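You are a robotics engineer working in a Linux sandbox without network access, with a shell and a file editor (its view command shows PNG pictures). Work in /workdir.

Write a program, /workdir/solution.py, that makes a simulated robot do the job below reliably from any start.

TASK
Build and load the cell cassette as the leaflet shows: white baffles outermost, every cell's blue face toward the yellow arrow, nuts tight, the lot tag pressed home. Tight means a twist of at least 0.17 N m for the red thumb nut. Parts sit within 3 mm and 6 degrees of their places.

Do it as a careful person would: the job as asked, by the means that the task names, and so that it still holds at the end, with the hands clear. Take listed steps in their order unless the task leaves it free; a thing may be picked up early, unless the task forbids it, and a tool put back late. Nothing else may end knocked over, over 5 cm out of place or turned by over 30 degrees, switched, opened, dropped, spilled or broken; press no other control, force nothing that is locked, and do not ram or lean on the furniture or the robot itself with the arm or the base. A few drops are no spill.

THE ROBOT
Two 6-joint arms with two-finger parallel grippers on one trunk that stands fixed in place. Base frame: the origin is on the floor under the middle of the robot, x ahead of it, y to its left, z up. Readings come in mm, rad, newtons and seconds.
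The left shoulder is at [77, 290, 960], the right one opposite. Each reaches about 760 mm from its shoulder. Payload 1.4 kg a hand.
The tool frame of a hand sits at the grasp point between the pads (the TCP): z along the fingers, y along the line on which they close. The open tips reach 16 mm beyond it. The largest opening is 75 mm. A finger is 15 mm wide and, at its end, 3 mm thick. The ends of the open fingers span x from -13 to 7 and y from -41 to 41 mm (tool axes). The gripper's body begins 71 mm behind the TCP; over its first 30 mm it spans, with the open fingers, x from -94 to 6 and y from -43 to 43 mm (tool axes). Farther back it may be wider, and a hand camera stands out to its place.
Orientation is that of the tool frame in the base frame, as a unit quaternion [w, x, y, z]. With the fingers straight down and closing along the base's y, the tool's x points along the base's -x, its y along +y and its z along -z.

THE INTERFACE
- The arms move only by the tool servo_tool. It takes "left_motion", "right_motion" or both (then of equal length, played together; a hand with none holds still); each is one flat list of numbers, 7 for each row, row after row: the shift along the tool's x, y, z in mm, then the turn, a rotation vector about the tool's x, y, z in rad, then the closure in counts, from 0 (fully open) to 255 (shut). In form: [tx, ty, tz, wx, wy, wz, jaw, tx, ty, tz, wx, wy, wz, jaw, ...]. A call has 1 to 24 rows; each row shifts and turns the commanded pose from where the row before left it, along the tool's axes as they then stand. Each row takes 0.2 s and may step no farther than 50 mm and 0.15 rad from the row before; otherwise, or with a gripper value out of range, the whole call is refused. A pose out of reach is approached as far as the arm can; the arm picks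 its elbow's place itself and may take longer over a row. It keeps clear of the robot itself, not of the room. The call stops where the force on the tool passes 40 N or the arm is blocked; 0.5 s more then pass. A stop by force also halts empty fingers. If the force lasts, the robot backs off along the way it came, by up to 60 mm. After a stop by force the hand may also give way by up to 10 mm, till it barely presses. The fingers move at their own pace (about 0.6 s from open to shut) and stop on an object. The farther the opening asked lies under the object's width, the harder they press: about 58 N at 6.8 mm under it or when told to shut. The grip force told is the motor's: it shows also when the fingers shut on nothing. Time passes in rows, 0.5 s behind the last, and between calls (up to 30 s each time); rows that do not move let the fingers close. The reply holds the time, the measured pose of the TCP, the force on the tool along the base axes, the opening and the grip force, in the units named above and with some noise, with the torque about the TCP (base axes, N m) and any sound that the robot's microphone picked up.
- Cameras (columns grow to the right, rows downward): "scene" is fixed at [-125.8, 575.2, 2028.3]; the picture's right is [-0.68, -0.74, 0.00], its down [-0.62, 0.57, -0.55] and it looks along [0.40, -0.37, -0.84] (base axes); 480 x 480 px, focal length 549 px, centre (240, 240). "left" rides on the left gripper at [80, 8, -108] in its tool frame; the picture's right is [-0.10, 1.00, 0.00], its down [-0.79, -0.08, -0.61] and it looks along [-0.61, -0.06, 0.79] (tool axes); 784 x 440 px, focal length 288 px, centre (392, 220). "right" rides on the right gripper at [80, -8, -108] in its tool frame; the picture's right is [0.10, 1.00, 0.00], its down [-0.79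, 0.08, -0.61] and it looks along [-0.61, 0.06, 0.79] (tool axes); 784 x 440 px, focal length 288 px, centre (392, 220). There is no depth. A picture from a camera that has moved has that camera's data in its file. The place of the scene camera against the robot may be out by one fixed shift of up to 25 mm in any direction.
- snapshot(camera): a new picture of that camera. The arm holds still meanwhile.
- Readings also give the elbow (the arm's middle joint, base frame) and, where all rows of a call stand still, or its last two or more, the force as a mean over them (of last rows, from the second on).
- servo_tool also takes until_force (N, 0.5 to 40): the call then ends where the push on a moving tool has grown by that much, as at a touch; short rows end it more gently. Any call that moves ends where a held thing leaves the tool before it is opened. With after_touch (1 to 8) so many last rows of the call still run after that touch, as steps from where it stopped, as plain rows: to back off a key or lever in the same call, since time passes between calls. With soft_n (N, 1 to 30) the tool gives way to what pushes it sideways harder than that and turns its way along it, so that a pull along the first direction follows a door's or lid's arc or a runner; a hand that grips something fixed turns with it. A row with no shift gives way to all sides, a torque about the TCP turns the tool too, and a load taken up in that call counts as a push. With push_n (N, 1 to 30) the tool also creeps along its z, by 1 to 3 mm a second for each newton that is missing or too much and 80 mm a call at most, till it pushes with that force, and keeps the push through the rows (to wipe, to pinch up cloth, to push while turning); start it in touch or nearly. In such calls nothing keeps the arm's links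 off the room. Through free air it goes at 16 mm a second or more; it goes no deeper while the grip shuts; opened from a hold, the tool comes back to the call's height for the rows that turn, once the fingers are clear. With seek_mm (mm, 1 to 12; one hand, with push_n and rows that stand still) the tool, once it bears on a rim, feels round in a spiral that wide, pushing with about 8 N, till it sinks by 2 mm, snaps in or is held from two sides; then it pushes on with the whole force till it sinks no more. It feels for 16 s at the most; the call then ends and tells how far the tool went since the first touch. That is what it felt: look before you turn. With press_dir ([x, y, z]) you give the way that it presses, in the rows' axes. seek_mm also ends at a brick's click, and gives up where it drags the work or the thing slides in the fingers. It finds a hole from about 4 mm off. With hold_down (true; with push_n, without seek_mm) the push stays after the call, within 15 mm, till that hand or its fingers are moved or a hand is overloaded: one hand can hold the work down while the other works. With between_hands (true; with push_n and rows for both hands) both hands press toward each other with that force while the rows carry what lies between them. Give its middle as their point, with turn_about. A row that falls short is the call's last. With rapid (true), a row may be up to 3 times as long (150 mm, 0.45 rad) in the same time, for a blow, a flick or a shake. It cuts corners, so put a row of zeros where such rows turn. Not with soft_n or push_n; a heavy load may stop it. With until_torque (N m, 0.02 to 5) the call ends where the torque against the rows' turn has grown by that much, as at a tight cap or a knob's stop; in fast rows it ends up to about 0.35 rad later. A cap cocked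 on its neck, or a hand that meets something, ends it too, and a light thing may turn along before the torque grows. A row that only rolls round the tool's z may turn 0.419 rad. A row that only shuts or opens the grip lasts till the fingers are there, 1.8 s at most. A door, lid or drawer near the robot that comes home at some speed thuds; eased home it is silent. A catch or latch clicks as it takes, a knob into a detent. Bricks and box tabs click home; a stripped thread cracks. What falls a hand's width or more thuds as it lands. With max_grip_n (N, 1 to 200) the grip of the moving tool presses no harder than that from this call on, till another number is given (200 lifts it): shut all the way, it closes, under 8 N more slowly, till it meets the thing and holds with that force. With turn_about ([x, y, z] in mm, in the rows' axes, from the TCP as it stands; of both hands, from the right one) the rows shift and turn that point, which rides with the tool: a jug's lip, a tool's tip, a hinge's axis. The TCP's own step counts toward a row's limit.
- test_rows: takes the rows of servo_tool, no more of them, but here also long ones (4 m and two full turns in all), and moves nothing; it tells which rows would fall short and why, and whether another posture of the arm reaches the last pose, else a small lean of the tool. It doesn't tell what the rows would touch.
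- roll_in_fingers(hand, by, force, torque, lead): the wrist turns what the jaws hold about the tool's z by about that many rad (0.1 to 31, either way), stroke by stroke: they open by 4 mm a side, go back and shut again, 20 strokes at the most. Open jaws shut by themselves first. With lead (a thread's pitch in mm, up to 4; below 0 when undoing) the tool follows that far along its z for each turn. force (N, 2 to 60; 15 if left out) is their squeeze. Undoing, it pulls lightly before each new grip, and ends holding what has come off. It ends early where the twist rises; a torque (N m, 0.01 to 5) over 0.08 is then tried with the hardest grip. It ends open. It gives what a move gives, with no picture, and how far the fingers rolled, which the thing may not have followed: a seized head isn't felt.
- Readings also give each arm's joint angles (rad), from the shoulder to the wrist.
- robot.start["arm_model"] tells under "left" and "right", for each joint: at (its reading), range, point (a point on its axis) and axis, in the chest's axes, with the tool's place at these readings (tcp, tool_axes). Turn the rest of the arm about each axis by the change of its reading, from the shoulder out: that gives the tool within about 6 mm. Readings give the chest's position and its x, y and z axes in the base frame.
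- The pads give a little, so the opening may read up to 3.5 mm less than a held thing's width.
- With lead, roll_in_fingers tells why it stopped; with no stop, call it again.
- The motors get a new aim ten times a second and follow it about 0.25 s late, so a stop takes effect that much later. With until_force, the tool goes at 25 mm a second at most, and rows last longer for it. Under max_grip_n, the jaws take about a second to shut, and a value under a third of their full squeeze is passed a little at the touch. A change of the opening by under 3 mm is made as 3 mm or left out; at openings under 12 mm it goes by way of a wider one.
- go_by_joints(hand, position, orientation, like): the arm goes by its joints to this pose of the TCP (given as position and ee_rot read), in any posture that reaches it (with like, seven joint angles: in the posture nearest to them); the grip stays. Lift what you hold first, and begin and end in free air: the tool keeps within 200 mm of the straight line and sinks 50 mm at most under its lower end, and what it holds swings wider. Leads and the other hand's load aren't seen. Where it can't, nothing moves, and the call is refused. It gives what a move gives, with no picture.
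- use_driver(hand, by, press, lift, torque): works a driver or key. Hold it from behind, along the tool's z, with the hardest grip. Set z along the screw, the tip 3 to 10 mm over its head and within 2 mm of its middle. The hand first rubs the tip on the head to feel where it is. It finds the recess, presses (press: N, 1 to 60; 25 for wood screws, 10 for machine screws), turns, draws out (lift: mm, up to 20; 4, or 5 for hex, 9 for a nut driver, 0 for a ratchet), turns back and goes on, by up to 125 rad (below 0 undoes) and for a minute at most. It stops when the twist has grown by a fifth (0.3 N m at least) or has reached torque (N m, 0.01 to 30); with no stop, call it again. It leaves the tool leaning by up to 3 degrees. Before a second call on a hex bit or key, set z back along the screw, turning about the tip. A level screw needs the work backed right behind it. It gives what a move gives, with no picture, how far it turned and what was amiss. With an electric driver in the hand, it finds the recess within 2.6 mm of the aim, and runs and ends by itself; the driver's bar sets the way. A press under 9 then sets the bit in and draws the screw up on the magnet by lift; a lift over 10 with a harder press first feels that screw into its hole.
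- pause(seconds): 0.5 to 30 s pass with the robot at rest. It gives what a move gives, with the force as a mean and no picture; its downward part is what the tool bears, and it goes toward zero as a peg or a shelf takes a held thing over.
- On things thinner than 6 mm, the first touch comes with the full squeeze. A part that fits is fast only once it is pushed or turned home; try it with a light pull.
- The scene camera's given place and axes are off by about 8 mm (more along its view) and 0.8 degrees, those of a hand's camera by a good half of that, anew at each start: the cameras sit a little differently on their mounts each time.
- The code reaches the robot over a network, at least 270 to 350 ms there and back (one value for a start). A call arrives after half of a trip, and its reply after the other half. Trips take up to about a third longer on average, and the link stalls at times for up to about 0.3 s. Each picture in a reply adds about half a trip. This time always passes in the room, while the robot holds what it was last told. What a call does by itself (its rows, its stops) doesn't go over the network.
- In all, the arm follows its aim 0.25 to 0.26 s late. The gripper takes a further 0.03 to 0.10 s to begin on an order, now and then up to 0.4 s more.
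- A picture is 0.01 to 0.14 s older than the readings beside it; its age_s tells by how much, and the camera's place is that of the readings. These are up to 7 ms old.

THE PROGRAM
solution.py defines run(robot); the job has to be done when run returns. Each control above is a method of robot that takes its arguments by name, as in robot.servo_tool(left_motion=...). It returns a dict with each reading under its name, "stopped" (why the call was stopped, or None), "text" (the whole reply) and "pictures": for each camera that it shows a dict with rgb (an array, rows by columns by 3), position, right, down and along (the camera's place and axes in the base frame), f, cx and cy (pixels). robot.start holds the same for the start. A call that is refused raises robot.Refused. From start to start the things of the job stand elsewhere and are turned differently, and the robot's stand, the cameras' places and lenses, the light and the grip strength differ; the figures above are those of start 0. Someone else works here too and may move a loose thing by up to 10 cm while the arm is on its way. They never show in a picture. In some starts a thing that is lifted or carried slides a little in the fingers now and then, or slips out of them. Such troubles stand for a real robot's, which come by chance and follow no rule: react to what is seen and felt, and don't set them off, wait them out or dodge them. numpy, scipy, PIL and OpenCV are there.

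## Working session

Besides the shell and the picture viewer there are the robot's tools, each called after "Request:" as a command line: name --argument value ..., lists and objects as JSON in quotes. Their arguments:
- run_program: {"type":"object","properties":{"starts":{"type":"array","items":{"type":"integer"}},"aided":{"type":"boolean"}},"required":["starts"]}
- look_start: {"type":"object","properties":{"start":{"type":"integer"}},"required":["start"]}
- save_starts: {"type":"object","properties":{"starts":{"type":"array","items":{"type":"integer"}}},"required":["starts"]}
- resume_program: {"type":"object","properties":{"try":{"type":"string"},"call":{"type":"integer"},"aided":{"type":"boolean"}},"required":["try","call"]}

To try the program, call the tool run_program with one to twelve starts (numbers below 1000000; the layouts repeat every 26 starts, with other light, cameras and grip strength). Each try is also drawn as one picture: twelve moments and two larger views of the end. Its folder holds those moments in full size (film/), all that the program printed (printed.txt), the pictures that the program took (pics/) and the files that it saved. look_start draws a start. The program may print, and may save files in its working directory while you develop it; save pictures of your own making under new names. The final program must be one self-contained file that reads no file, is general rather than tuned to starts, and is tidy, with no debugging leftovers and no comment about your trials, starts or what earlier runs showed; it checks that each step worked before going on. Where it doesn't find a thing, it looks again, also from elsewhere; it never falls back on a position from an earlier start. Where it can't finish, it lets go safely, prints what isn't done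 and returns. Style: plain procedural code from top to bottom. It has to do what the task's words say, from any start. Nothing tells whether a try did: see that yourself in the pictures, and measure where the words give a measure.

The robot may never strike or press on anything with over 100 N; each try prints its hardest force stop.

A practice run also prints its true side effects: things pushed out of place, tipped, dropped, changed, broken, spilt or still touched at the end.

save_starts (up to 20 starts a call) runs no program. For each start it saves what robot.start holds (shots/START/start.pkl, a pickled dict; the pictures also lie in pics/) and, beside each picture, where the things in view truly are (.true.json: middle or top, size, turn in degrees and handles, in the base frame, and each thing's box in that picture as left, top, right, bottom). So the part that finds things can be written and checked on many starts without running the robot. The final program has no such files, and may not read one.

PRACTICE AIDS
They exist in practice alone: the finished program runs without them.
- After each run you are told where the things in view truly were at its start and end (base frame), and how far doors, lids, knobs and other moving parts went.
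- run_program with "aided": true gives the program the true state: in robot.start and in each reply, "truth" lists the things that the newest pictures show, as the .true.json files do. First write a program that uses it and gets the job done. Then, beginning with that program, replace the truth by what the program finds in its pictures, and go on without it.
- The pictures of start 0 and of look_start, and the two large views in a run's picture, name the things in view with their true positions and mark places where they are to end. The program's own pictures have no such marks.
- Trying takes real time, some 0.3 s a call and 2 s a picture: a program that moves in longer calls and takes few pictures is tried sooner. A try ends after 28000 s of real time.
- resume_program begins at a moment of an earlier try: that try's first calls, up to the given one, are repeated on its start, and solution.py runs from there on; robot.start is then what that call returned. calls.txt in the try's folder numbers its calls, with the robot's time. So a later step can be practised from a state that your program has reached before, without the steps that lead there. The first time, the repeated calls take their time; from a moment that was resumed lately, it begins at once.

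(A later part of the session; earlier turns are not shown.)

```bash
cd /workdir; cat src/80_job.py; cat src/75_arrange.py
```

```text
# ---------------------------------------------------------------- the job

def put_back(robot, hand, name):
    """Puts a held part back into the slot that it came from. Returns whether that is in reach."""
    holder, pose = home[name]

    def above(z):
        return shift(z=z) @ world(holder) @ pose @ inverse(local[name])

    if ease(hand, above(0), 44) <= 0:
        return False
    heights = [z for z in (72, 58, 44, 26) if ease(hand, above(z)) > 0]
    travel(robot, hand, above(heights[0]))
    for z in heights:
        check_hold(robot, hand, holder)
        arrive(robot, hand, above(z), 0.8, 3)
    lower(robot, hand, name, inverse(world("base")) @ world(holder) @ pose)
    release(robot, hand, holder, pose)
    return True


def put_away(robot, hand):
    """Frees a hand: what it holds goes back to its slot, or down on the table."""
    name = held[hand]
    if name in home and held_as_usual(name) and put_back(robot, hand, name):
        return
    how, sides = as_held(name, HANDLING[kind(name)]), range(len(RESTS[kind(name)]))
    way = next(filter(None, (plan_stopover(name, how, (), False, side) for side in sides)), None)
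    if way or held_as_usual(name) or not pass_on(robot, hand):
        set_down(robot, hand, way[2] if way else grounded(name))
    else:
        put_away(robot, OTHER[hand])


def empty_hands(robot):
    for hand in list(held):
        put_away(robot, hand)


def check_seat(robot, hand, name, seat):
    """Counts a part as mounted if it is seen in its seat."""
    if not in_seat(name, seat):
        look_from_side(robot, hand, name)
    if in_seat(name, seat):
        mounted[name] = seat
        if not HANDLING[kind(name)]["depth"]:
            put(name, "base", seat @ shift(*misses(name, seat).mean(0)[:2]), spread((0.4, 0.4, 0.15), 0.3))
    elif name == "tag" and has_toppled():
        lose(name)


def transfer(robot, name, hand, hold, seat):
    note("TRANSFER", name, hand, seat[:3, 3], (world(name) @ hold)[:3, 2])
    if hand not in held:
        pick(robot, hand, name, hold, HANDLING[kind(name)])
    if not insert(robot, hand, name, seat):
        put_away(robot, hand)
    elif release(robot, hand, "base", shift(z=max(0, height(name, seat))) @ seat):
        check_seat(robot, hand, name, seat)


def fasten(robot, name):
    """Presses the tag home or tightens a nut. Returns whether the part is finished."""
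    if name == "tag":
        return press_home(robot)
    return kind(name) != "nut" or tighten(robot, name, *best_stroke(world(name)))


def nearest_seat(name):
    return min(seats(name).reshape(-1, 4, 4), key=lambda seat: stride(world("base") @ seat, world(name)))


def miss_part(name):
    """Notes that a part has slipped out. If it was over a seat or its own slot, it will be sought there first."""
    places = [("base", shift(z=HANDLING[kind(name)]["depth"]) @ nearest_seat(name))] + [home.get(name)] * (name in home)
    for holder, pose in places:
        miss = offset(name, world(holder) @ pose)
        if norm(miss[:2]) < 6 and norm(miss[3:]) < 0.3:
            put(name, holder, pose, spread(1.0, 0.7))
            astray.add(name)
            return
    lose(name)


def search_poses(name):
    """Hands and tool poses from which to look for a thing: first round its last place, then all over the table."""
    yield from itertools.islice(viewpoints(name, 130), 4 if name in fallen else 2)
    for hand, lookout in itertools.product(sorted(HANDS, key=lambda h: -SIDE[h] * world(name)[1, 3]), LOOKOUTS):
        yield hand, near_lookout(hand, lookout, 1)


def seek(robot, name):
    """Looks for a thing that has gone. A part that stands nowhere is taken to have fallen."""
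    if parent[name] is not None:
        if inspect(robot, name):
            astray.discard(name)
            if parent[name] == "base":
                check_seat(robot, state["view"]["hand"], name, nearest_seat(name))
            return
        lose(name)
    records, last = [], world(name)
    for hand, tool in search_poses(name):
        park(robot, OTHER[hand])
        travel(robot, hand, tool)
        if look(robot, hand)[name]:
            return
        if name in fallen:
            records.append(unexplained(state["view"]))
            if len(records) > 1 and locate(name, records[-6:]):
                astray.discard(name)
                if inspect(robot, name, needed=2 if len(records) < 5 else 1):
                    note("FOUND", name, middle(name), world(name)[2, :3])
                    return
                put(name, None, last)
                astray.add(name)
                records.append(unexplained(state["view"]))
    if kind(name) in RESTS:
        fallen.add(name)


def recover(robot):
    """After a mishap: gives up what has slipped out, opens hands that carry nothing, and lifts the low ones."""
    for hand in HANDS:
        if hand in held and is_empty(hand):
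            miss_part(held.pop(hand))
        if world(hand)[2, 3] < TABLE + (190 if hand in held else 110):
            if hand not in held and closure[hand] == counts(0):
                set_jaws(robot, hand, opening[hand] + 14)
            rise = max([z for z in range(10, 101, 10) if ease(hand, shift(z=z) @ world(hand)) > 0], default=10)
            slide(robot, hand, shift(z=rise) @ world(hand))


def mount_next(robot, todo):
    """Mounts one of these parts, or does one thing toward that. Returns whether there was a way."""
    if todo == ["tag"] and not examine(robot, "tag"):
        return True
    way = choose(todo)
    if way:
        transfer(robot, *way)
    return bool(way) or make_way(robot, todo)


def advance(robot, todo):
    """Does the next piece of work on the parts that a step of the leaflet still needs, a stray one first."""
    lost = astray & {"base", *todo, *map(root, todo), *fallen}
    seated = [name for name in todo if name in mounted]
    lying = [name for name in todo if parent[name] == "base" or name in fallen and parent[name] is None]
    if set(held.values()) - set(todo):
        empty_hands(robot)
    elif lost:
        seek(robot, lost.pop())
    elif held:
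        (hand, name), = held.items()
        way = held_as_usual(name) and choose([name])
        if way:
            transfer(robot, *way)
        elif not pass_on(robot, hand, held_as_usual(name)):
            put_away(robot, hand)
    elif seated:
        if (kind(seated[0]) == "nut" or seated == ["tag"] and not state["snapped"]) and not workable(seated):
            if not make_way(robot, seated):
                raise RuntimeError("no way to fasten " + seated[0])
        elif fasten(robot, seated[0]):
            done.add(seated[0])
    elif not any(mount_next(robot, names) for names in (lying, [name for name in todo if name not in lying]) if names):
        raise RuntimeError("no way to mount " + todo[0])


def attempt(robot, action, *arguments):
    try:
        action(robot, *arguments)
    except LookupError as trouble:
        print("Trying again:", trouble)
        note("TROUBLE", trouble)
        with contextlib.suppress(LookupError):
            recover(robot)


def work(robot):
    wake(robot)
    survey(robot)
    checkpoint("survey")
    for step in STEPS:
        for name in SMALL * (step != ["tag"]):
            attempt(robot, fetch_early, name)
            attempt(robot, empty_hands)
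        for _ in range(3 * (step == ["bar"])):
            attempt(robot, return_rack)
            attempt(robot, empty_hands)
        for _ in range(5 * len(step) + 12):
            todo = [name for name in step if name not in done]
            if todo:
                attempt(robot, advance, todo)
                checkpoint(todo[0])
        if not done.issuperset(step):
            raise RuntimeError("too many attempts")


def run(robot):
    try:
        work(robot)
    except (RuntimeError, LookupError) as trouble:
        print("Giving up:", trouble)
    for hand in HANDS:
        with contextlib.suppress(LookupError):
            if hand in held:
                put_away(robot, hand)
            park(robot, hand)
    missing = [name for step in STEPS for name in step if name not in done]
    print("Not done: " + ", ".join(missing) if missing else "The cassette is built and loaded.")


# ---------------------------------------------------------------- making room and bringing things into reach

HANDLES = {
    "base": handling(10, 22, grasps(itertools.product((-77, -33, -11, 11, 33, 77), (-40, 40)), 12, (0, 180))),
    "rack": handling(10, 22, grasps(itertools.product((-77, -33, 33, 77), (-45.5, 45.5)), 13, (0, 180))
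                     + grasps(itertools.product((-103, -101.5), (-45.5, 45.5)), 11, (0,), (45, 48, 51))
                     + grasps(itertools.product((103, 101.5), (-45.5, 45.5)), 11, (180,), (45, 48, 51))),
    "end plate": handling(12, 22, grasps(ALONG_PLATE, 50, (90, -90))),
}
UNDERSIDE = np.array([(95, 0, -110, 1), (-94, 0, -49, 1), (-94, 0, -240, 1)]).T


def stop_over(robot, name, avoid=(), onward=True, side=0, more_ways=()):
    """Moves a small part to a better spot on the table, if there is a way. Returns whether there was."""
    for how in [*ways_to_take(name), *more_ways]:
        way = plan_stopover(name, how, avoid, onward, side)
        if way:
            note("STOPOVER", name, way[0], way[2][:2, 3], side)
            pick(robot, way[0], name, way[1], how)
            set_down(robot, way[0], way[2])
            return True
    return False


def turn_over(robot, name):
    """Begins to turn a part that lies the wrong way, if there is a way. Returns whether there was.

    A round part is put down on a better side. A long one is picked up, to be passed to the other hand.
    """
    if kind(name) in ROUND:
        now, upside_down = side_of(name), world(name)[2, 2] < -0.9
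        for side in range(now - 1 if upside_down else 0, now + (now > 0)):
            for _ in range(12 if upside_down else 1):
                if stop_over(robot, name, (), False, side):
                    return True
                relabel(name, turn(Z, math.pi / 6 * upside_down))
        return False
    for how in ways_to_take(name) * (name in fallen):
        way = plan_handover(name, how, False)
        if way:
            pick(robot, way[0], name, way[1], how)
            return True
    return False


def nearness(name, poses):
    """For many poses of a part: the joints' leeway at its handiest grasp, below zero beyond reach."""
    return np.max([ease(hand, poses[:, None] @ HANDLING[kind(name)]["grasps"]).max(1) for hand in HANDS], 0)


def random_pull(name, hand):
    """A pull at a part, roughly toward the shoulder: frames behind it at both ends that point backward, and its way."""
    lying, sides = level(name, world(name)), norm(np.diff(footprint(name, world(name))[:3], axis=0))
    half = max(0, sides[0] / 2 - 24)
    lever = lying[:2, 0] * rng.uniform(-half, half)
    course = math.atan2(*((60, 300 * SIDE[hand]) - lying[:2, 3] - lever)[::-1]) + rng.uniform(-1.1, 1.1)
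    if half:
        course = heading(lying) + math.copysign(rng.uniform(1.1, 2.0), math.sin(course - heading(lying)))
    along, length = np.array([math.cos(course), math.sin(course)]), rng.uniform(30, 120)
    start = shift(*lying[:2, 3] + lever - (sides[1] / 2 + 13) * along, TABLE + 2.5) @ turn(Z, course + math.pi)
    square = np.array([-lever[1], lever[0]])
    spin = square @ along / (lever @ lever + half ** 2 / 3 + 20)
    moves = np.outer(np.linspace(0, length, 6), np.r_[along - spin * square, spin]) + (*lying[:2, 3], heading(lying))
    return start, shift(*along * (length + 11)) @ start, level_poses(*moves.T) @ inverse(lying) @ world(name)


def rakes(hand, name):
    """What a hand can pull a part with: a stick or, as None, its fingers; the grasp; the tool's pose in the pull's frame.

    Both stand steeply behind the part. The last item is the extra cost.
    """
    sticks = list(held.values()) or [other for other in ("bar", "comb 1", "comb 2")
                                     if other in lying_about(name) and graspable(other)][:1]
    for yaw, slant in itertools.product((0, -0.4, 0.4, -0.8, 0.8)[:1 if kind(name) in ROUND else 5], (0.76, 0.9, 1.05, 1.25)):
        tip = turn(Z, yaw) @ shift(12 / math.tan(slant)) @ turn(Y, slant)
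        if not held:
            yield None, None, tip @ turn(Y, math.pi / 2) @ shift(-7.3, 0, -14.6), 0
        for stick in sticks * (OTHER[hand] not in held):
            hold = inverse(local[stick]) if held else LIKE_A_PEN[0]
            yield stick, hold, tip @ shift(-shape[stick]["high"][0]) @ turn(Z, math.pi * (hold[0, 3] > 0)) @ hold, 1


def plan_rake(name):
    """The pull that brings a part best into reach, or None.

    Returns the stick, the hand, the grasp, the tool's poses at both ends of the pull and the part's new pose.
    """
    options, found = [], []
    for hand in HANDS:
        starts, ends, ways = map(np.array, zip(*(random_pull(name, hand) for _ in range(500))))
        gain = nearness(name, np.r_[world(name)[None], ways[:, -1]]).clip(None, 0.4)
        for stick, hold, tool, extra in rakes(hand, name):
            spare = np.minimum(ease(hand, starts @ tool, 25), ease(hand, ends @ tool, 25))
            cost = strain(spare) / 12 + gain[0] - gain[1:] + extra
            options += [(cost[k], stick, hand, hold, starts[k] @ tool, ends[k] @ tool, ways[k])
                        for k in np.flatnonzero((spare > 0.02) & (gain[1:] > min(gain[0] + 0.03, 0.39)))]
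    for _, stick, hand, hold, start, end, way in sorted(options, key=lambda option: option[0])[:4000]:
        gaps = apart(footprint(name, way)[:, None],
                     np.array([footprint(other, world(other)) for other in lying_about(name) if other != stick]))
        room, points = room_for(hand, name, stick), carry(inverse(hold), shape[stick]["skin"]) if stick else TIP
        if (gaps >= np.minimum(gaps[0], 14)).all() and all(
                gap(carry(shift(z=4) @ pose, points), room) > 6 and has_room(hand, pose, 25 if stick else 12, room)
                for pose in [start] + between(start, end, 4)):
            found.append((stick, hand, hold, start, end, way[-1]))
            with supposing(name, way[-1], [stick] * bool(stick)):
                if graspable(name):
                    return found[-1]
            if len(found) > 20:
                break
    return found[0] if found else None


def plan_nudge(name):
    """A push with the fingertips, in any direction, after which a part that is hemmed in can be grasped, or None.

    Returns the same as plan_rake.
    """
    patch, others = footprint(name, world(name)), np.array([footprint(other, world(other)) for other in lying_about(name)])
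    tools, costs = map(np.array, zip(*grasps([(0, 0)], 2.5, range(0, 360, 15))))
    for length, course in itertools.product((45, 75, 110), rng.permutation(16) * math.pi / 8):
        along, sides = np.array([math.cos(course), math.sin(course)]), np.diff(patch[:3], axis=0)
        way = np.array([shift(*along * step) @ world(name) for step in np.linspace(0, length, 6)])
        gaps = apart(footprint(name, way)[:, None], others)
        with supposing(name, way[-1]):
            if (gaps < np.minimum(gaps[0] - 2, 8)).any() or not on_safe_table(footprint(name, way[-1])) or not graspable(name):
                continue
        behind = 0.5 / abs(sides @ along / norm(sides) ** 2).max() + 16
        starts, ends = (shift(*patch.mean(0) + step * along, TABLE) @ tools for step in (-behind, length + 9 - behind))
        for hand in HANDS:
            spare, room = np.minimum(ease(hand, starts, 25), ease(hand, ends, 25)), room_for(hand, name)
            for k in np.argsort(costs + strain(spare)):
                if spare[k] > 0.05 and has_room(hand, starts[k], 12, room_for(hand)) \
                        and all(has_room(hand, pose, 12, room) for pose in between(starts[k], ends[k], 4)):
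                    return None, hand, None, starts[k], ends[k], way[-1]
    return None


def fetch_stick(robot, hand, stick):
    """Has the other hand put a stick into this one like a pen. If need be, this one picks it up first."""
    how = HANDLING[kind(stick)]
    way = plan_handover(stick, how, True, hand) or plan_handover(stick, how, False)
    if way:
        pick(robot, way[0], stick, way[1], how)
    if hand in held:
        pass_on(robot, hand)
    if not (OTHER[hand] in held and pass_on(robot, OTHER[hand], True, hand)):
        raise LookupError("no way to fetch " + stick)


def rake(robot, name, planner):
    """Slides a part that no grasp reaches with the fingers, the bar or a comb. Returns whether there was a way."""
    inspect(robot, name)
    for pulls in range(7):
        way = None if name in astray or graspable(name) else planner(name)
        if way is None:
            break
        stick, hand, hold, *tools, goal = way
        note("RAKE", name, stick, hand, tools[0][:3, 3], tools[0][:3, 2], tools[1][:2, 3], goal[:2, 3])
        if not stick:
            set_jaws(robot, hand, 12)
        elif hand not in held:
            fetch_stick(robot, hand, stick)
            continue
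        travel(robot, hand, ABOVE @ tools[0])
        if stick:
            check_hold(robot, hand)
        else:
            expect(name, world(name), look(robot, hand, name))
        start, end = tools @ (inverse(local[stick] @ hold) if stick else shift(2, 0, 2))
        arrive(robot, hand, shift(z=14) @ start, 1.5, 2)
        put(name, None, goal)
        astray.add(name)
        for pose in (start, end, ABOVE @ end):
            slide(robot, hand, pose, 6)
        inspect(robot, name, 110)
        note("RAKED", name, name in astray, world(name)[:2, 3])
    empty_hands(robot)
    return pulls > 0


def prospect(name, poses):
    """For many poses of the base or the rack: how scarce the grasps would be for all the work that is left."""
    def placed(part):
        return (poses @ inverse(world(name)) if root(part) == name else np.eye(4)[None]) @ world(part)

    total = np.zeros(len(poses))
    for step in STEPS:
        parts = [part for part in step if part not in done]
        if parts:
            how, places = HANDLING[kind(parts[0])], seats(parts[0])
            places = places[:, :1] if kind(parts[0]) == "nut" else places
            goals = placed("base")[:, None, None, None] @ places[:, :, None] @ how["grasps"]
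            weights, share = np.exp(-how["costs"] / 2) / np.exp(-how["costs"] / 2).sum(), 0.002
            for hand in HANDS:
                ends = ((ease(hand, goals, how["entry"] + 6) > 0.05) & ((goals[..., 2, :] @ UNDERSIDE).min(-1) > TABLE + 4)).any(2)
                starts = [ease(hand, placed(part)[:, None] @ how["grasps"], how["lift"]) > 0.05 for part in parts]
                starts = np.stack(np.broadcast_arrays(*starts), 1) | (parts[0] in SMALL)
                share = share + (starts * weights) @ np.swapaxes(ends, 1, 2)
            total = total - np.log(share).mean((1, 2)) - np.log(share.max(2).min(1))
    return total


def courses(name, count, centre, scatter):
    """Random straight ways of a thing to places round the pose centre that only small parts obstruct.

    Returns the poses along each way and, for each small part, which ways it obstructs.
    """
    now = np.r_[world(name)[:2, 3], heading(world(name))]
    steps = np.r_[centre[:2, 3] - now[:2], wrap(heading(centre) - now[2])] \
        + rng.normal(size=(20 * count, 3)) * scatter * rng.uniform(0.2, 1, (20 * count, 1))
    ways = level_poses(*np.moveaxis(now + steps[:, None] * np.linspace(0, 1, 7)[:, None], -1, 0))
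    patches, blocked = footprint(name, ways), {}
    free = on_safe_table(patches[:, -1], 10)
    for other in lying_about(name):
        gaps = apart(patches, footprint(other, world(other)))
        hit = gaps.min(1) < min(12, gaps[0, 0] - 0.5)
        if other in SMALL:
            blocked[other] = hit | (gaps[:, -1] < min(26, gaps[0, 0] - 0.5))
        else:
            free &= ~hit
    keep = np.flatnonzero(free)[:count]
    return ways[keep], {other: hit[keep] for other, hit in blocked.items()}


def best_handle(name, way, starts):
    """By what, with which hand and with which grasp the base or the rack can be slid along a way, or None."""
    options = [(*found[:3], part) for part in starts for found in [plan(
        part, HANDLES[kind(part)], starts[part], way[-1:] @ inverse(world(name)) @ world(part), 22, name)] if found]
    if options:
        _, hand, hold, part = min(options, key=lambda option: option[0])
        return part, hand, hold
    return None


def best_course(name, ways, blocked, costs, limit, todo=()):
    """The cheapest way under a limit for which a hand has a handle; one that frees the parts todo is much cheaper.

    Returns the cost and, if there is one, the way with the parts to set aside, the handle, the hand and the grasp.
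    """
    handles = [name] + [part for part in mounted if kind(part) == "end plate" and name == "base"]
    starts = {part: open_grasps(part, HANDLES[kind(part)]) for part in handles}
    movable = {other: hit.any() and graspable(other) for other, hit in blocked.items()}
    costs, best = costs + sum(blocked.values()), (limit, None)
    for k in np.argsort(costs)[:120]:
        blockers = [other for other in blocked if blocked[other][k]]
        if costs[k] - 6 * bool(todo) < best[0] and all(movable[other] for other in blockers):
            with supposing(name, ways[k, -1], blockers):
                cost = costs[k] - 6 * (bool(todo) and workable(todo))
            handle = cost < best[0] and best_handle(name, ways[k], starts)
            if handle:
                note("course", name, costs[k], cost, ways[k, -1, :2, 3], heading(ways[k, -1]) / DEG, blockers, handle[:2])
                best = cost, (ways[k], blockers, *handle)
    return best


def workable(todo):
    """Whether one of these parts can be mounted or fastened as things stand, if need be by way of a stopover."""
    if todo[0] in mounted:
        return bool(plan_press() if todo[0] == "tag" else best_stroke(world(todo[0]))[0])
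    how, places = HANDLING[kind(todo[0])], seats(todo[0]).reshape(-1, 4, 4)
    for name in todo:
        start = {hand: np.maximum(ease(hand, world(name) @ how["grasps"], how["lift"]), name in SMALL) for hand in HANDS}
        if plan_mounting(name, start, places):
            if plan_mounting(name, open_grasps(name, how), places):
                return True
            if name in SMALL and any(plan_stopover(name, way) for way in ways_to_take(name)):
                return True
    return False


def plan_drag(todo):
    """The shift of the base or the rack that helps the work most, if possible one that frees these parts."""
    best = -0.3, None
    for name in ["base"] + ["rack"] * (parent[todo[0]] == "rack"):
        pose = world(name)
        ways, blocked = courses(name, 300, shift(-30) @ pose, (60, 70, 0.9 if name == "base" else 0.35))
        if len(ways):
            far = np.array([stride(pose, goal) for goal in ways[:, -1]])
            costs = prospect(name, ways[:, -1]) - prospect(name, pose[None]) + far / (150 if name == "base" else 40)
            found = best_course(name, ways, blocked, costs, best[0], todo)
            best = found if found[1] else best
    return best[1]


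def drag(robot, way, blockers, handle, hand, hold):
    """Slides the base or the rack along a way, leading the soft joints by the force and torque that it takes."""
    name, how = root(handle), HANDLES[kind(handle)]
    for other in blockers:
        if not stop_over(robot, other, list(footprint(name, way, 14)), False):
            raise LookupError("no place for " + other)
    park(robot, OTHER[hand])
    grip(robot, hand, handle, hold, how)
    rider, pull, limit = inverse(world(name)) @ world(hand), np.zeros(3), np.array([15, 15, 1200])
    steps = between(world(name), way[-1], int(stride(world(name), way[-1]) / 10) + 1)
    for k, pose in enumerate(steps + steps[-1:] * 5):
        tool = pose @ rider
        follow(robot, hand, [joints_for(hand, tool) + wind_up(hand, (*pull[:2], 0), (0, 0, pull[2]))], 12)
        miss = np.r_[(tool - world(hand))[:2, 3], heading(tool @ inverse(world(hand)))]
        note("drag", name, miss * (1, 1, 57), pull, offset(hand, tool)[2:5] * (1, 57, 57))
        if norm(miss[:2]) > 45 or (k >= len(steps) - 1 and norm(miss * (1, 1, 150)) < 4):
            break
        pull = (pull + miss * (0.18, 0.18, 4000)).clip(-limit, limit)
    bear(robot, hand)
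    pose = world(hand) @ inverse(rider)
    put(name, None, on_table(*pose[:2, 3], heading(pose)))
    loosen_on_table(name, 5, 3)
    set_jaws(robot, hand, how["jaws"])
    back_off(robot, hand)
    if not (look(robot, hand, name)[name] or inspect(robot, name)):
        astray.add(name)
    note("DRAGGED", name, offset(name, way[-1]) * (1, 1, 1, 57, 57, 57), offset(name, pose) * (1, 1, 1, 57, 57, 57))


def return_rack(robot):
    """Slides the rack back to where it stood, if it had to be moved far."""
    miss = offset("rack", state["rack"])
    if norm(miss[:2]) > 35 or abs(miss[5]) > 20 * DEG:
        ways, blocked = courses("rack", 200, state["rack"], (15, 15, 0.15))
        costs = np.array([stride(goal, state["rack"]) / 20 for goal in ways[:, -1]])
        course = best_course("rack", ways, blocked, costs, np.inf)[1]
        if course:
            drag(robot, *course)


def bring_into_reach(robot, name):
    """Rakes a part that no hand can grasp, or sets aside one that is in the way. Returns whether there was a way."""
    if graspable(name):
        return False
    others = [other for other in SMALL if parent[other] is None and other != name and graspable(other)]
    others.sort(key=lambda other: apart(*(footprint(n, world(n)) for n in (name, other))))
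    for test in (graspable, plan_rake, plan_nudge):
        if test(name):
            return rake(robot, name, test)
        for other in others[:2]:
            with supposing(name, world(name), [other]):
                frees = test(name)
            if frees and stop_over(robot, other, [footprint(name, world(name), 90)], False):
                return True
    return False


def plan_parting(name, patch):
    """The shift of the base or the rack that best takes it away from a patch of the table, or None."""
    pose = world(name)
    ways, blocked = courses(name, 300, pose, (70, 70, 0.3))
    if not len(ways) or apart(0.1 * patch + 0.9 * patch.mean(0), footprint(name, pose)) < -25:
        return None
    gained = np.minimum(apart(patch, footprint(name, ways[:, -1])), 50) - apart(patch, footprint(name, pose))
    far = np.array([stride(pose, goal) for goal in ways[:, -1]])
    return best_course(name, ways, blocked, far / 40 - gained / 10, -1)[1]


def clear_round(robot, name):
    """Moves the nearest neighbour away from a fallen part that is hemmed in. Returns whether there was a way."""
    patch, surroundings = (footprint(name, world(name), margin) for margin in (0, 90))
    gaps = {other: apart(patch, footprint(other, world(other))) for other in lying_about(name)}
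    for other in sorted((other for other in gaps if gaps[other] < 30), key=gaps.get):
        course = other in ("base", "rack") and plan_parting(other, patch)
        if course:
            drag(robot, *course)
        if course or other in SMALL and stop_over(robot, other, [surroundings], False, 0, AT_THE_ENDS.get(kind(other), ())):
            note("CLEARED", name, other)
            astray.add(name)
            return True
    return False


def fetch_early(robot, name):
    """Moves a small part that the finished cassette would cut off to where it can be taken later."""
    for _ in range(5):
        if parent[name] is not None or name in astray or graspable(name, built=True):
            return
        if not (stop_over(robot, name, onward=False) or turn_over(robot, name) or bring_into_reach(robot, name)):
            return


def make_way(robot, todo):
    """Does one thing toward making one of these parts workable. Returns whether there was a way."""
    loose = [name for name in todo if parent[name] is None]
    if any(name in SMALL and stop_over(robot, name) or turn_over(robot, name) for name in loose):
        return True
    if any(bring_into_reach(robot, name) for name in loose):
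        return True
    if any(clear_round(robot, name) for name in loose if name in fallen and not graspable(name)):
        return True
    course = plan_drag(todo)
    if course:
        drag(robot, *course)
    return bool(course)
```

```bash
cd /workdir; ls runs | tail -40; for d in runs/034_*; do echo $d $(grep -c . $d/log.txt) ; grep -i wrench $d/log.txt | cut -c1-140 | tail -8; done 2>/dev/null | head -130
```

```text
031_start40
031_start41
031_start42
031_start47
032_start1
032_start20
032_start23
032_start25
032_start55
032_start66
032_start68
032_start69
032_start70
032_start71
032_start73
032_start76
033_start101
033_start103
033_start78
033_start79
033_start80
033_start82
033_start84
033_start85
033_start87
033_start88
033_start90
033_start98
034_start104
034_start105
034_start106
034_start107
034_start108
034_start109
034_start110
034_start111
034_start112
034_start113
034_start114
034_start115
runs/034_start104 930
runs/034_start105 2012
1007 2310.2 wrench 625 4.44 0.23 23.3
1009 2312.9 wrench 650 6.73 0.21 23.3
1011 2315.5 wrench 675 9.02 0.24 23.3
1013 2318.2 wrench 700 11.16 0.31 23.3
1015 2320.8 wrench 725 13.67 0.27 23.3
1017 2323.5 wrench 750 16.03 0.26 23.3
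1019 2326.2 wrench 775 18.62 0.31 23.5
1021 2328.8 wrench 800 20.96 0.35 23.5
runs/034_start106 2295
1083 2548.7 wrench 625 4.13 0.18 23.7
1085 2551.4 wrench 650 6.3 0.24 23.7
1087 2554.1 wrench 675 8.58 0.17 23.7
1089 2556.7 wrench 700 10.61 0.26 23.7
1091 2559.4 wrench 725 12.75 0.25 23.7
1093 2562.1 wrench 750 14.89 0.32 23.7
1095 2564.8 wrench 775 17.37 0.27 23.7
1097 2567.5 wrench 800 20.04 0.38 23.4
runs/034_start107 2234
1041 2446.8 wrench 625 3.59 0.21 23.1
1043 2449.5 wrench 650 5.41 0.17 23.1
1045 2452.3 wrench 675 7.32 0.22 23.1
1047 2455.1 wrench 700 9.14 0.19 23.1
1049 2457.8 wrench 725 10.66 0.23 23.1
1051 2460.4 wrench 750 12.42 0.31 23.1
1053 2463.1 wrench 775 14.41 0.32 23.1
1055 2465.8 wrench 800 16.58 0.35 23.1
runs/034_start108 3684
1400 3298.7 wrench 600 2.21 0.19 23.9
1402 3301.3 wrench 625 4.58 0.2 23.9
1404 3304.0 wrench 650 6.64 0.23 23.9
1406 3306.7 wrench 675 8.64 0.22 23.9
1408 3309.4 wrench 700 10.66 0.24 23.9
1410 3312.1 wrench 725 12.67 0.3 23.9
1412 3314.8 wrench 750 14.94 0.27 23.9
1414 3317.4 wrench 775 17.16 0.33 23.9
runs/034_start109 2331
1069 2488.8 wrench 650 6.66 0.13 23.0
1071 2491.5 wrench 675 9.06 0.19 23.0
1073 2494.3 wrench 700 11.43 0.23 23.0
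1075 2497.0 wrench 725 13.68 0.2 23.0
1077 2499.7 wrench 750 16.04 0.26 23.0
1079 2502.3 wrench 775 18.39 0.26 23.0
1081 2505.0 wrench 800 20.51 0.31 23.0
1083 2507.7 wrench 825 23.08 0.32 23.0
runs/034_start110 1627
708 1569.4 wrench 750 13.93 0.28 24.0
710 1572.0 wrench 775 16.04 0.29 24.0
712 1574.7 wrench 800 18.48 0.35 24.0
896 2027.9 wrench 600 1.34 0.27 23.3
898 2030.4 wrench 625 2.54 0.23 23.3
900 2032.9 wrench 650 4.21 0.27 23.3
902 2035.3 wrench 675 5.89 0.35 23.5
904 2037.8 wrench 700 7.67 0.31 23.5
runs/034_start111 2351
1041 2489.3 wrench 675 10.42 0.21 23.4
1043 2492.1 wrench 700 13.25 0.24 23.4
1045 2494.8 wrench 725 15.9 0.21 23.4
1047 2497.5 wrench 750 18.55 0.26 23.4
1049 2500.3 wrench 775 21.09 0.28 23.4
1051 2503.0 wrench 800 23.7 0.29 23.4
1053 2505.8 wrench 825 26.54 0.29 23.4
1055 2508.5 wrench 850 29.35 0.31 23.4
runs/034_start112 2155
933 2215.3 wrench 600 2.18 0.21 23.3
935 2218.0 wrench 625 4.04 0.26 23.5
937 2220.7 wrench 650 5.96 0.24 23.5
939 2223.7 wrench 675 8.22 0.21 23.5
941 2226.4 wrench 700 10.26 0.23 23.5
943 2229.1 wrench 725 12.4 0.31 23.5
945 2231.9 wrench 750 14.66 0.32 23.5
947 2234.6 wrench 775 16.76 0.37 23.5
runs/034_start113 2446
1493 2881.4 wrench 625 3.46 0.24 23.7
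1495 2884.0 wrench 650 4.73 0.27 23.7
1497 2886.5 wrench 675 6.15 0.24 23.7
1499 2889.1 wrench 700 7.67 0.28 23.7
1501 2891.6 wrench 725 9.03 0.27 23.7
1503 2894.1 wrench 750 10.8 0.28 23.7
1505 2896.8 wrench 775 12.48 0.28 24.0
1507 2899.3 wrench 800 14.15 0.32 24.0
runs/034_start114 2433
1168 2750.1 wrench 600 2.63 0.07 23.5
1170 2752.8 wrench 625 5.46 0.08 23.5
1172 2755.6 wrench 650 8.37 0.11 23.5
1190 2795.3 wrench 600 2.26 0.25 23.5
1192 2798.0 wrench 625 4.37 0.24 23.5
1194 2800.7 wrench 650 6.44 0.27 23.8
1196 2803.4 wrench 675 8.4 0.29 23.8
1198 2806.2 wrench 700 10.58 0.32 23.8
runs/034_start115 2476
1120 2615.8 wrench 675 10.18 0.21 23.6
1122 2618.5 wrench 700 12.83 0.14 23.6
1124 2621.2 wrench 725 15.78 0.14 23.5
1126 2623.9 wrench 750 18.84 0.19 23.3
1128 2626.6 wrench 775 21.77 0.25 23.3
1130 2629.4 wrench 800 24.7 0.28 23.3
1132 2632.1 wrench 825 27.72 0.32 23.3
1134 2634.8 wrench 850 30.73 0.29 23.3
```

```bash
cd /workdir; cat src/70_skills.py
```

```text
# ---------------------------------------------------------------- taking and placing

def look(robot, hand, *parts, again=False):
    """Takes a picture and brings all that shows in it up to date, these parts with special care.

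    Things may have shifted a little, unless this is another look at the same moment. A thing that
    is not where it was is sought nearby. Returns for each thing whether it was seen.
    """
    view = state["view"] = make_view(*picture(robot, hand))
    for name in () if again else lying_about(None):
        loosen_on_table(name, 0.6, 0.3)
        for part in with_contents(name)[1:]:
            loosen(part, spread((0.1, 0.1, 0), 0.05))
    seen = take_in(view)
    for name in lying_about(None):
        if name in fallen:
            seen.setdefault(name, False)
        elif name in astray or (seen[name] is False and (name in map(root, parts) or in_plain_view(view, name))):
            seen[name] = find(view, name, np.inf if name in astray else 130)
            note("SOUGHT", name, seen[name])
        if seen[name]:
            astray.discard(name)
    seen.update({name: confirm(view, name) for name in {*held.values(), *parts} - set(seen)})
    trace(view, "look")
    return seen


def look_from_side(robot, hand, name):
    """Lets the other hand look at what this one works on, since a camera hardly sees shifts along its line of sight."""
    pose = side_view(OTHER[hand], name)
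    note("NO SIDE VIEW") if pose is None else 0
    if pose is not None:
        with contextlib.suppress(LookupError):
            if stride(world(OTHER[hand]), pose) > 1:
                travel(robot, OTHER[hand], pose)
            look(robot, OTHER[hand], name, again=True)
            note("side view", name, norm(middle(name) - world(OTHER[hand] + " eye")[:3, 3]))


def in_plain_view(view, name):
    eye = world(view["hand"] + " eye")[:3, 3]
    whole = len(exposed(name, eye, [name])["at"])
    return len(visible(view, name)["at"]) > 0.6 * whole and norm(eye - world(name)[:3, 3]) < 330


def examine(robot, name):
    """Takes a close look at a part that was found from afar and works out afresh which way it points.

    If it does not lie flat on the table, it will be sought like a fallen one. Returns whether it is made out.
    """
    if name not in fallen and parent[name] is None:
        astray.add(name)
        if not inspect(robot, name):
            fallen.add(name)
    return name not in astray


def inspect(robot, name, distance=60, tries=3, needed=1):
    """Looks at a thing from up to so many different sides until it has been seen so often. Returns whether it was."""
    for hand, tool in itertools.islice(viewpoints(name, distance), tries):
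        travel(robot, hand, tool)
        needed -= bool(look(robot, hand, name)[name])
        if not needed:
            break
    return not needed


def grounded(name):
    """The pose of a part moved straight down or up until it touches the table."""
    return shift(z=TABLE - carry(world(name), shape[name]["skin"])[:, 2].min()) @ world(name)


def lose(name):
    """Notes that a part has fallen, to somewhere about under its last place."""
    put(name, None, grounded(name))
    astray.add(name)
    fallen.add(name)
    mounted.pop(name, None)


def expect(name, pose, seen):
    """Raises LookupError unless a thing, if it showed in the last look, is about at this pose."""
    if seen[name] is False and parent[name] not in HANDS:
        astray.add(name if seen[root(name)] and name not in done else root(name))
    if seen[name] is False or stride(pose, world(name)) > 45:
        raise LookupError(name + " is not where it was")


def offset(name, pose):
    """The twist from a pose to where a thing is, in the pose's axes."""
    return untwist(inverse(pose) @ world(name))


def back_off(robot, hand):
    tool = world(hand)
    follow(robot, hand, straight(hand, tool, raised(tool)) + straight(hand, raised(tool), stand_off(hand, tool)), 14)


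def grip(robot, hand, name, hold, how):
    """Shuts the hand on a thing. Raises LookupError if it has moved or the opening comes out wrong."""
    planned = world(name)

    def aim_anew():
        expect(name, planned, look(robot, hand, name))
        return world(name) @ hold

    closure[hand] = counts(how["jaws"])
    spoilt.append(planned @ hold)
    travel(robot, hand, stand_off(hand, planned @ hold))
    tool = aim_anew()
    slide(robot, hand, first_in_reach(hand, [raised(tool, z) for z in (30, 22)]), 14)
    arrive(robot, hand, raised(tool), 2.0, 2)
    tool = aim_anew()
    for _ in range(3):
        slide(robot, hand, raised(tool, -how["sink"]), 7)
        miss = norm(offset(hand, raised(tool, -0.8 * how["sink"]))[:3])
        note("at grasp", name, offset(hand, tool) * (1, 1, 1, 57, 57, 57), state["reply"][hand + "_ft_force"])
        if miss < 3:
            break
        learn_droop(hand, 0.6)
    if miss < 7:
        set_jaws(robot, hand, 0, max_grip_n=how["squeeze"])
        note("shut", opening[hand])
    if is_empty(hand) or not -2.5 < opening[hand] - how["width"] < 2:
        set_jaws(robot, hand, how["jaws"])
        back_off(robot, hand)
        if kind(name) in RESTS and parent[name] is None:
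            astray.add(name)
        raise LookupError("no grip on " + name)
    spoilt.pop()


def take(robot, hand, name, hold, how):
    """Grips a part and lets it ride on the hand from then on."""
    grip(robot, hand, name, hold, how)
    slip = untwist(inverse(world(hand)) @ world(name) @ hold) * (1, 0, 1, 0, 1, 0)
    if parent[name] in CONTENTS:
        home[name] = parent[name], local[name]
    put(name, hand, twist(slip) @ inverse(hold), IN_GRIP, world(hand))
    held[hand] = name


def pick(robot, hand, name, hold, how):
    rise = lift(name, how)
    take(robot, hand, name, hold, how)
    slide(robot, hand, raised(world(hand), rise), 7)
    check_hold(robot, hand)
    note("in hand", untwist(local[name] @ hold) * (1, 1, 1, 57, 57, 57))


def pass_on(robot, giver, onward=False, writer=None):
    """Gives what a hand holds to the other. Returns whether that was done."""
    name = held[giver]
    usual, taker = HANDLING[kind(name)], OTHER[giver]
    way = kind(name) not in ROUND and plan_handover(name, as_held(name, usual), onward, writer)
    note("HANDOVER", name, giver, way and (way[2][:3], way[3][:3, 3]))
    if way:
        travel(robot, giver, way[2] @ way[1])
        try:
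            take(robot, taker, name, way[3], usual)
        except LookupError:
            if is_empty(giver):
                raise
            set_jaws(robot, taker, usual["jaws"])
            return False
        del held[giver]
        set_jaws(robot, giver, opening[giver] + 15)
        slide(robot, giver, first_in_reach(giver, [world(giver) @ shift(z=-back) for back in (50, 35, 22)]))
        park(robot, giver)
        check_hold(robot, taker)
        note("in hand", untwist(local[name] @ way[3]) * (1, 1, 1, 57, 57, 57))
    return bool(way)


def is_empty(hand):
    return opening[hand] < 1.2


def check_hold(robot, hand, *goals):
    """Looks at what a hand holds and returns whether it is made out.

    Raises LookupError if it is lost, or if where it should go has moved.
    """
    if is_empty(hand):
        raise LookupError(held[hand] + " has slipped out")
    before = [world(name) for name in goals]
    seen = look(robot, hand, *goals)
    note("POOR HOLD", held[hand]) if not seen[held[hand]] else 0
    for name, pose in zip(goals, before):
        expect(name, pose, seen)
    return seen[held[hand]]


def release(robot, hand, holder, pose):
    """Opens the hand on a thing that should now have this pose in that holder. Returns whether it is seen."""
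    name = held.pop(hand)
    bear(robot, hand)
    set_jaws(robot, hand, opening[hand] + 15)
    put(name, holder, pose, spread(1.0, 0.7) * (holder is not None))
    if holder is None:
        loosen_on_table(name, 4, 4)
    back_off(robot, hand)
    if look(robot, hand, name)[name] or inspect(robot, name):
        return True
    lose(name)
    return False


def set_down(robot, hand, spot):
    name = held[hand]
    travel(robot, hand, ABOVE @ spot @ inverse(local[name]))
    check_hold(robot, hand)
    arrive(robot, hand, shift(z=10) @ spot @ inverse(local[name]), 1.5, 2)
    slide(robot, hand, shift(z=-3) @ spot @ inverse(local[name]), 4)
    rest(robot, hand)
    release(robot, hand, None, spot)


def misses(name, seat):
    """How far each tip of a thing is from its place in a seat on the base, in the seat's axes."""
    tips = HANDLING[kind(name)]["tips"]
    return carry(inverse(world("base") @ seat) @ world(name), tips) - tips


def height(name, seat):
    return misses(name, seat)[:, 2].max()


def is_down(name, seat):
    z = misses(name, seat)[:, 2] - HANDLING[kind(name)]["depth"]
    return z.mean() < 2.5 and z.max() < 5


def over(name, seat, z):
    """The tool pose that holds a thing this high over its seat."""
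    return world("base") @ shift(z=z) @ seat @ inverse(local[name])


def line_up(robot, hand, name, seat):
    """Brings the held thing just over its seat. Returns whether it is seen to be near enough."""
    how = HANDLING[kind(name)]
    for allowed in (1.1, 1.4, 2.5):
        arrive(robot, hand, over(name, seat, how["entry"] + 3.5), how["slack"].min(), 3)
        check_hold(robot, hand)
        note("hover", name, misses(name, seat).ravel())
        if norm(misses(name, seat)[:, :2] / how["slack"]).max() < allowed:
            return True
    return False


def jiggle(robot, hand, name, seat, size):
    """Sways a thing that has caught round its seat, under a light push."""
    t, level = np.linspace(0, 2 * math.pi, 60), height(name, seat) - 3.5
    sway = np.c_[np.sin(2 * t), np.sin(3 * t), np.sin(5 * t) / 200] * size
    poses = [over(name, seat @ shift(x, y) @ turn(Z, yaw), level) for x, y, yaw in sway]
    follow(robot, hand, joints_in_reach(hand, poses), 5)
    note("jiggled", name, misses(name, seat).ravel())


def lower(robot, hand, name, seat):
    """Lets the held thing down into its seat step by step, jiggling it where it catches. Returns whether it is down."""
    how, sizes = HANDLING[kind(name)], [5.0, 3.5, 2.5]
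    while True:
        goal = max(height(name, seat) - 11, how["depth"] - 4)
        slide(robot, hand, over(name, seat, goal), 5)
        if goal < how["depth"] or height(name, seat) > goal + 5:
            rest(robot, hand)
            check_hold(robot, hand)
            note("down", name, misses(name, seat).ravel(), state["reply"][hand + "_ft_force"])
            if is_down(name, seat):
                return True
            if height(name, seat) > goal + 4:
                if not sizes:
                    return False
                if len(sizes) < 3:
                    look_from_side(robot, hand, name)
                jiggle(robot, hand, name, seat, sizes.pop())


def push(robot, hand, forces):
    """Pushes straight down, harder and harder, until something snaps or the arm can do no more. Returns the former."""
    heard.clear()
    with contextlib.suppress(LookupError):
        for force in forces:
            bear(robot, hand, (0, 0, -force))
            note("push", force, state["reply"][hand + "_ft_force"], heard)
            if "snap" in " ".join(heard):
                break
    bear(robot, hand, (0, 0, -3))
    state["snapped"] = "snap" in " ".join(heard)
    return state["snapped"]


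def resists_pull(robot, hand):
    bear(robot, hand)
    before = world(hand)
    slide(robot, hand, shift(z=8) @ before, 4)
    rest(robot, hand)
    note("pull", (world(hand) - before)[:3, 3], state["reply"][hand + "_ft_force"])
    return (world(hand) - before)[2, 3] < 2.5


def push_in(robot, hand, name, seat):
    """Dips the held tag into its hole and pushes it home, or at least far enough for it to stand."""
    slide(robot, hand, over(name, seat, HANDLING["tag"]["depth"] - 1), 3)
    rest(robot, hand)
    check_hold(robot, hand)
    note("dipped", misses(name, seat).ravel(), state["reply"][hand + "_ft_force"])
    if norm(misses(name, seat)[0, :2]) > 1.8 and height(name, seat) > 8.8:
        return False
    for forces in ((7, 15), (15, 21, 26)):
        if push(robot, hand, forces):
            return True
        loosen(name, IN_GRIP, world(hand))
        loosen(hand, spread(1.5, 0.3))
        check_hold(robot, hand)
        look_from_side(robot, hand, name)
        note("pushed", forces, misses(name, seat).ravel())
        if height(name, seat) < 5.5 or norm(misses(name, seat)[0, :2]) > 3.5:
            break
        if len(forces) == 2 and height(name, seat) > 6.5:
            jiggle(robot, hand, name, seat, 3.0)
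    return height(name, seat) < 6.2 and norm(misses(name, seat)[0, :2]) < 6 or resists_pull(robot, hand)


def insert(robot, hand, name, seat):
    """Puts the held part into its seat. Returns whether it went in; if not, it is still held."""
    def clear():
        return first_in_reach(hand, [over(name, seat, HANDLING[kind(name)]["entry"] + z) for z in (14, 10, 6)])

    travel(robot, hand, clear())
    for tries in range(8 if name == "tag" else 4):
        loosen(name, 0.6 * IN_GRIP, world(hand))
        if check_hold(robot, hand, "base") is False and tries and name != "tag":
            break
        look_from_side(robot, hand, name)
        if line_up(robot, hand, name, seat) and (push_in if name == "tag" else lower)(robot, hand, name, seat):
            return True
        slide(robot, hand, shift(z=(clear() - world(hand))[2, 3]) @ world(hand))
        learn_droop(hand)
    spoilt.append(over(name, seat, HANDLING[kind(name)]["depth"]))
    return False


def has_toppled():
    """Whether the last picture shows yellow round the tag's hole that a standing tag does not explain."""
    view = state["view"]
    yellow = (view["maps"][8 + COLOURS.index("yellow")] == 0) & ~taken_pixels(view, set(shape) - {"tag"})
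    spots = carry(inverse(world("base")), table_points(view, np.argwhere(yellow)[:, ::-1], TABLE + 16))
    note("stray", (norm(spots[:, :2] - TAG_HOLE) < 35).sum())
    return (norm(spots[:, :2] - TAG_HOLE) < 35).sum() >= 20


def in_seat(name, seat):
    """Whether a part is seen in its seat. Those that can only catch far above it need not be measured closely."""
    miss, upright = misses(name, seat), (inverse(seat) @ local[name])[2, 2] > math.cos(5 * DEG)
    note("IN SEAT", name, miss.ravel(), upright)
    allowed = 2.4 if kind(name) in ("comb", *ROUND) else 4.4
    return upright and abs(miss[:, :2]).max() < allowed and not (name == "tag" and has_toppled()) \
        and -5 < height(name, seat) < HANDLING[kind(name)]["depth"] + allowed


def press_home(robot):
    """Takes the standing tag from above and presses it down until it snaps or is seen to be home."""
    for force in (30, 34, 36):
        way = None if state["snapped"] else plan_press()
        if way is None:
            break
        hand = way[1]
        grip(robot, hand, "tag", way[2], TAG_PRESS)
        push(robot, hand, force * np.array([0.4, 0.65, 0.85, 1, 1]))
        bear(robot, hand)
        set_jaws(robot, hand, TAG_PRESS["jaws"])
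        put("tag", "base", shift(z=1) @ mounted["tag"], spread((0.25, 0.25, 3), 0.5))
        back_off(robot, hand)
        seen = look(robot, hand, "tag")["tag"] or inspect(robot, "tag")
        look_from_side(robot, hand, "tag")
        note("PRESSED", seen, state["snapped"], misses("tag", mounted["tag"]))
        if seen and force > 30 and height("tag", mounted["tag"]) < 0.9 and in_seat("tag", mounted["tag"]):
            return True
    return state["snapped"]


def twisting(hand):
    return state["reply"][hand + "_moment"][2]


def wrench(robot, hand):
    """Twists the firmly gripped nut on in small steps while it resists. Returns whether it has come tight.

    The joints' friction adds about 0.04 N m to the moment that is read.
    """
    before, moments, peak = world(hand), [], 0.0
    for lead in range(600, 1100, 25):
        bear(robot, hand, torque=(0, 0, -lead))
        moments.append(twisting(hand))
        note("wrench", lead, heading(before @ inverse(world(hand))) / DEG, moments[-1], opening[hand])
        if len(moments) > 2:
            peak = max(peak, np.mean(moments[-3:]))
            if not max(0.1, peak - 0.06) < np.mean(moments[-3:]) < 0.29 or heading(before @ inverse(world(hand))) > 0.8:
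                break
    bear(robot, hand)
    return peak > 0.25


def run_down(robot, hand, tools):
    """Turns the lightly gripped nut along these tool poses. Returns whether it began to resist."""
    for piece in np.array_split(tools, 3):
        with contextlib.suppress(LookupError):
            follow(robot, hand, joints_for(hand, piece), 40)
        note("stroke", opening[hand], offset(hand, piece[-1])[:3], twisting(hand))
        if twisting(hand) > 0.1 or state["reply"]["stopped"]:
            return True
    return False


def tighten(robot, name, hand, holds):
    """Runs a nut down in strokes with a grip so light that it slips at the end, then twists it tight."""
    seat, jaws, firm = mounted[name], HANDLING["nut"]["jaws"], False

    def tools():
        return world("base") @ shift(z=height(name, seat)) @ seat @ holds

    park(robot, OTHER[hand])
    closure[hand] = counts(jaws)
    travel(robot, hand, ABOVE @ tools()[0])
    expect(name, world(name), look(robot, hand, name))
    slide(robot, hand, tools()[0], 7)
    for _ in range(1200 // len(holds)):
        put(name, "base", shift(z=height(name, seat)) @ seat, spread((0.15, 0.15, 0.5), 0.2))
        if look(robot, hand, name)["base"] is False or stride(world(hand), tools()[0]) > 25:
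            break
        if norm(offset(hand, tools()[0])[:3]) > 1.5:
            arrive(robot, hand, tools()[0], 1.5, 2)
        note("NUT", name, height(name, seat), firm)
        set_jaws(robot, hand, 0, max_grip_n=200 if firm else 9)
        gripped = 22 < opening[hand] < 26.5
        tight = gripped and firm and wrench(robot, hand)
        firm = gripped and not firm and (run_down(robot, hand, tools()) or height(name, seat) < 0.6) and height(name, seat) < 3
        set_jaws(robot, hand, jaws)
        if tight or not gripped:
            back_off(robot, hand)
            return tight
        stop = np.argmin([stride(tool, world(hand)) for tool in tools()])
        follow(robot, hand, joints_for(hand, tools()[stop::-1]), 40)
        learn_droop(hand, 0.5)
    back_off(robot, hand)
    return False
```

```bash
cd /workdir; grep -E "TRANSFER|TROUBLE|STOPOVER|DRAGGED|HANDOVER|RAKE" runs/034_start113/log.txt | cut -c1-110 | head -60; awk 'length>124{print FILENAME": "FNR": "length}' src/*.py
```

```text
22 78.2 STOPOVER tag left [386.   491.87] 0
24 85.7 TROUBLE tag is not where it was
30 102.3 STOPOVER tag left [483.79 476.51] 0
52 146.2 TRANSFER tag left [-141.3  -55.3   16. ] [ 0.29 -0.46 -0.84]
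111 272.7 STOPOVER nut 2 left [418.84 463.32] 0
134 328.4 TRANSFER end plate 1 left [-114.    0.   10.] [ 0.5  -0.04 -0.87]
174 401.3 TRANSFER end plate 2 left [114.   0.  10.] [ 0.61 -0.06 -0.79]
222 496.5 TRANSFER comb 1 left [  0.  -66.5  54. ] [ 0.18 -0.   -0.98]
256 564.1 STOPOVER comb 2 left [502.59 382.17] 0
277 606.9 TRANSFER comb 2 left [ 0.  66.5 54. ] [ 0.02 -0.34 -0.94]
362 757.5 DRAGGED rack [ 2.15  7.44 -0.01 -0.02  0.02  3.83] [ 2.92  4.43 -0.4  -0.11 -0.05  3.25]
362 757.5 TRANSFER baffle 1 right [88.  0. 10.] [ 0.09  0.33 -0.94]
411 843.7 TRANSFER baffle 2 right [-88.   0.  10.] [ 0.18  0.74 -0.65]
511 1006.4 TRANSFER cell 6 right [66.  0. 10.] [ 0.12  0.48 -0.87]
559 1092.9 TRANSFER cell 7 right [44.  0. 10.] [ 0.13  0.48 -0.87]
604 1173.2 TRANSFER cell 1 right [22.  0. 10.] [ 0.13  0.48 -0.87]
668 1299.5 TRANSFER cell 2 right [ 0.  0. 10.] [ 0.15  0.6  -0.79]
720 1388.5 TRANSFER cell 5 right [-22.   0.  10.] [ 0.18  0.59 -0.79]
778 1495.1 TRANSFER cell 3 right [-44.   0.  10.] [ 0.2   0.68 -0.71]
846 1600.7 TRANSFER cell 4 right [-66.   0.  10.] [ 0.19  0.74 -0.64]
947 1765.7 DRAGGED rack [-0.78 -0.11 -0.02 -0.03  0.01 -0.66] [ 0.41 -0.71 -0.61 -0.15  0.33 -0.53]
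947 1765.7 TRANSFER bar left [ 0.  0. 76.] [ 0.05 -0.34 -0.94]
978 1831.9 TRANSFER nut 2 left [-114.    0.   86.] [ 0.15  0.08 -0.98]
1193 2323.5 TRANSFER nut 1 right [114.   0.  86.] [ 0.18 -0.3  -0.94]
src/20_shapes.py: 127: 129
src/20_shapes.py: 138: 127
src/20_shapes.py: 139: 128
src/30_belief.py: 198: 134
src/45_find.py: 124: 126
src/50_motion.py: 239: 163
src/60_plan.py: 78: 126
src/60_plan.py: 263: 129
src/60_plan.py: 389: 134
src/60_plan.py: 390: 136
src/60_plan.py: 392: 129
src/70_skills.py: 441: 127
src/75_arrange.py: 76: 126
src/75_arrange.py: 127: 127
src/75_arrange.py: 197: 131
```

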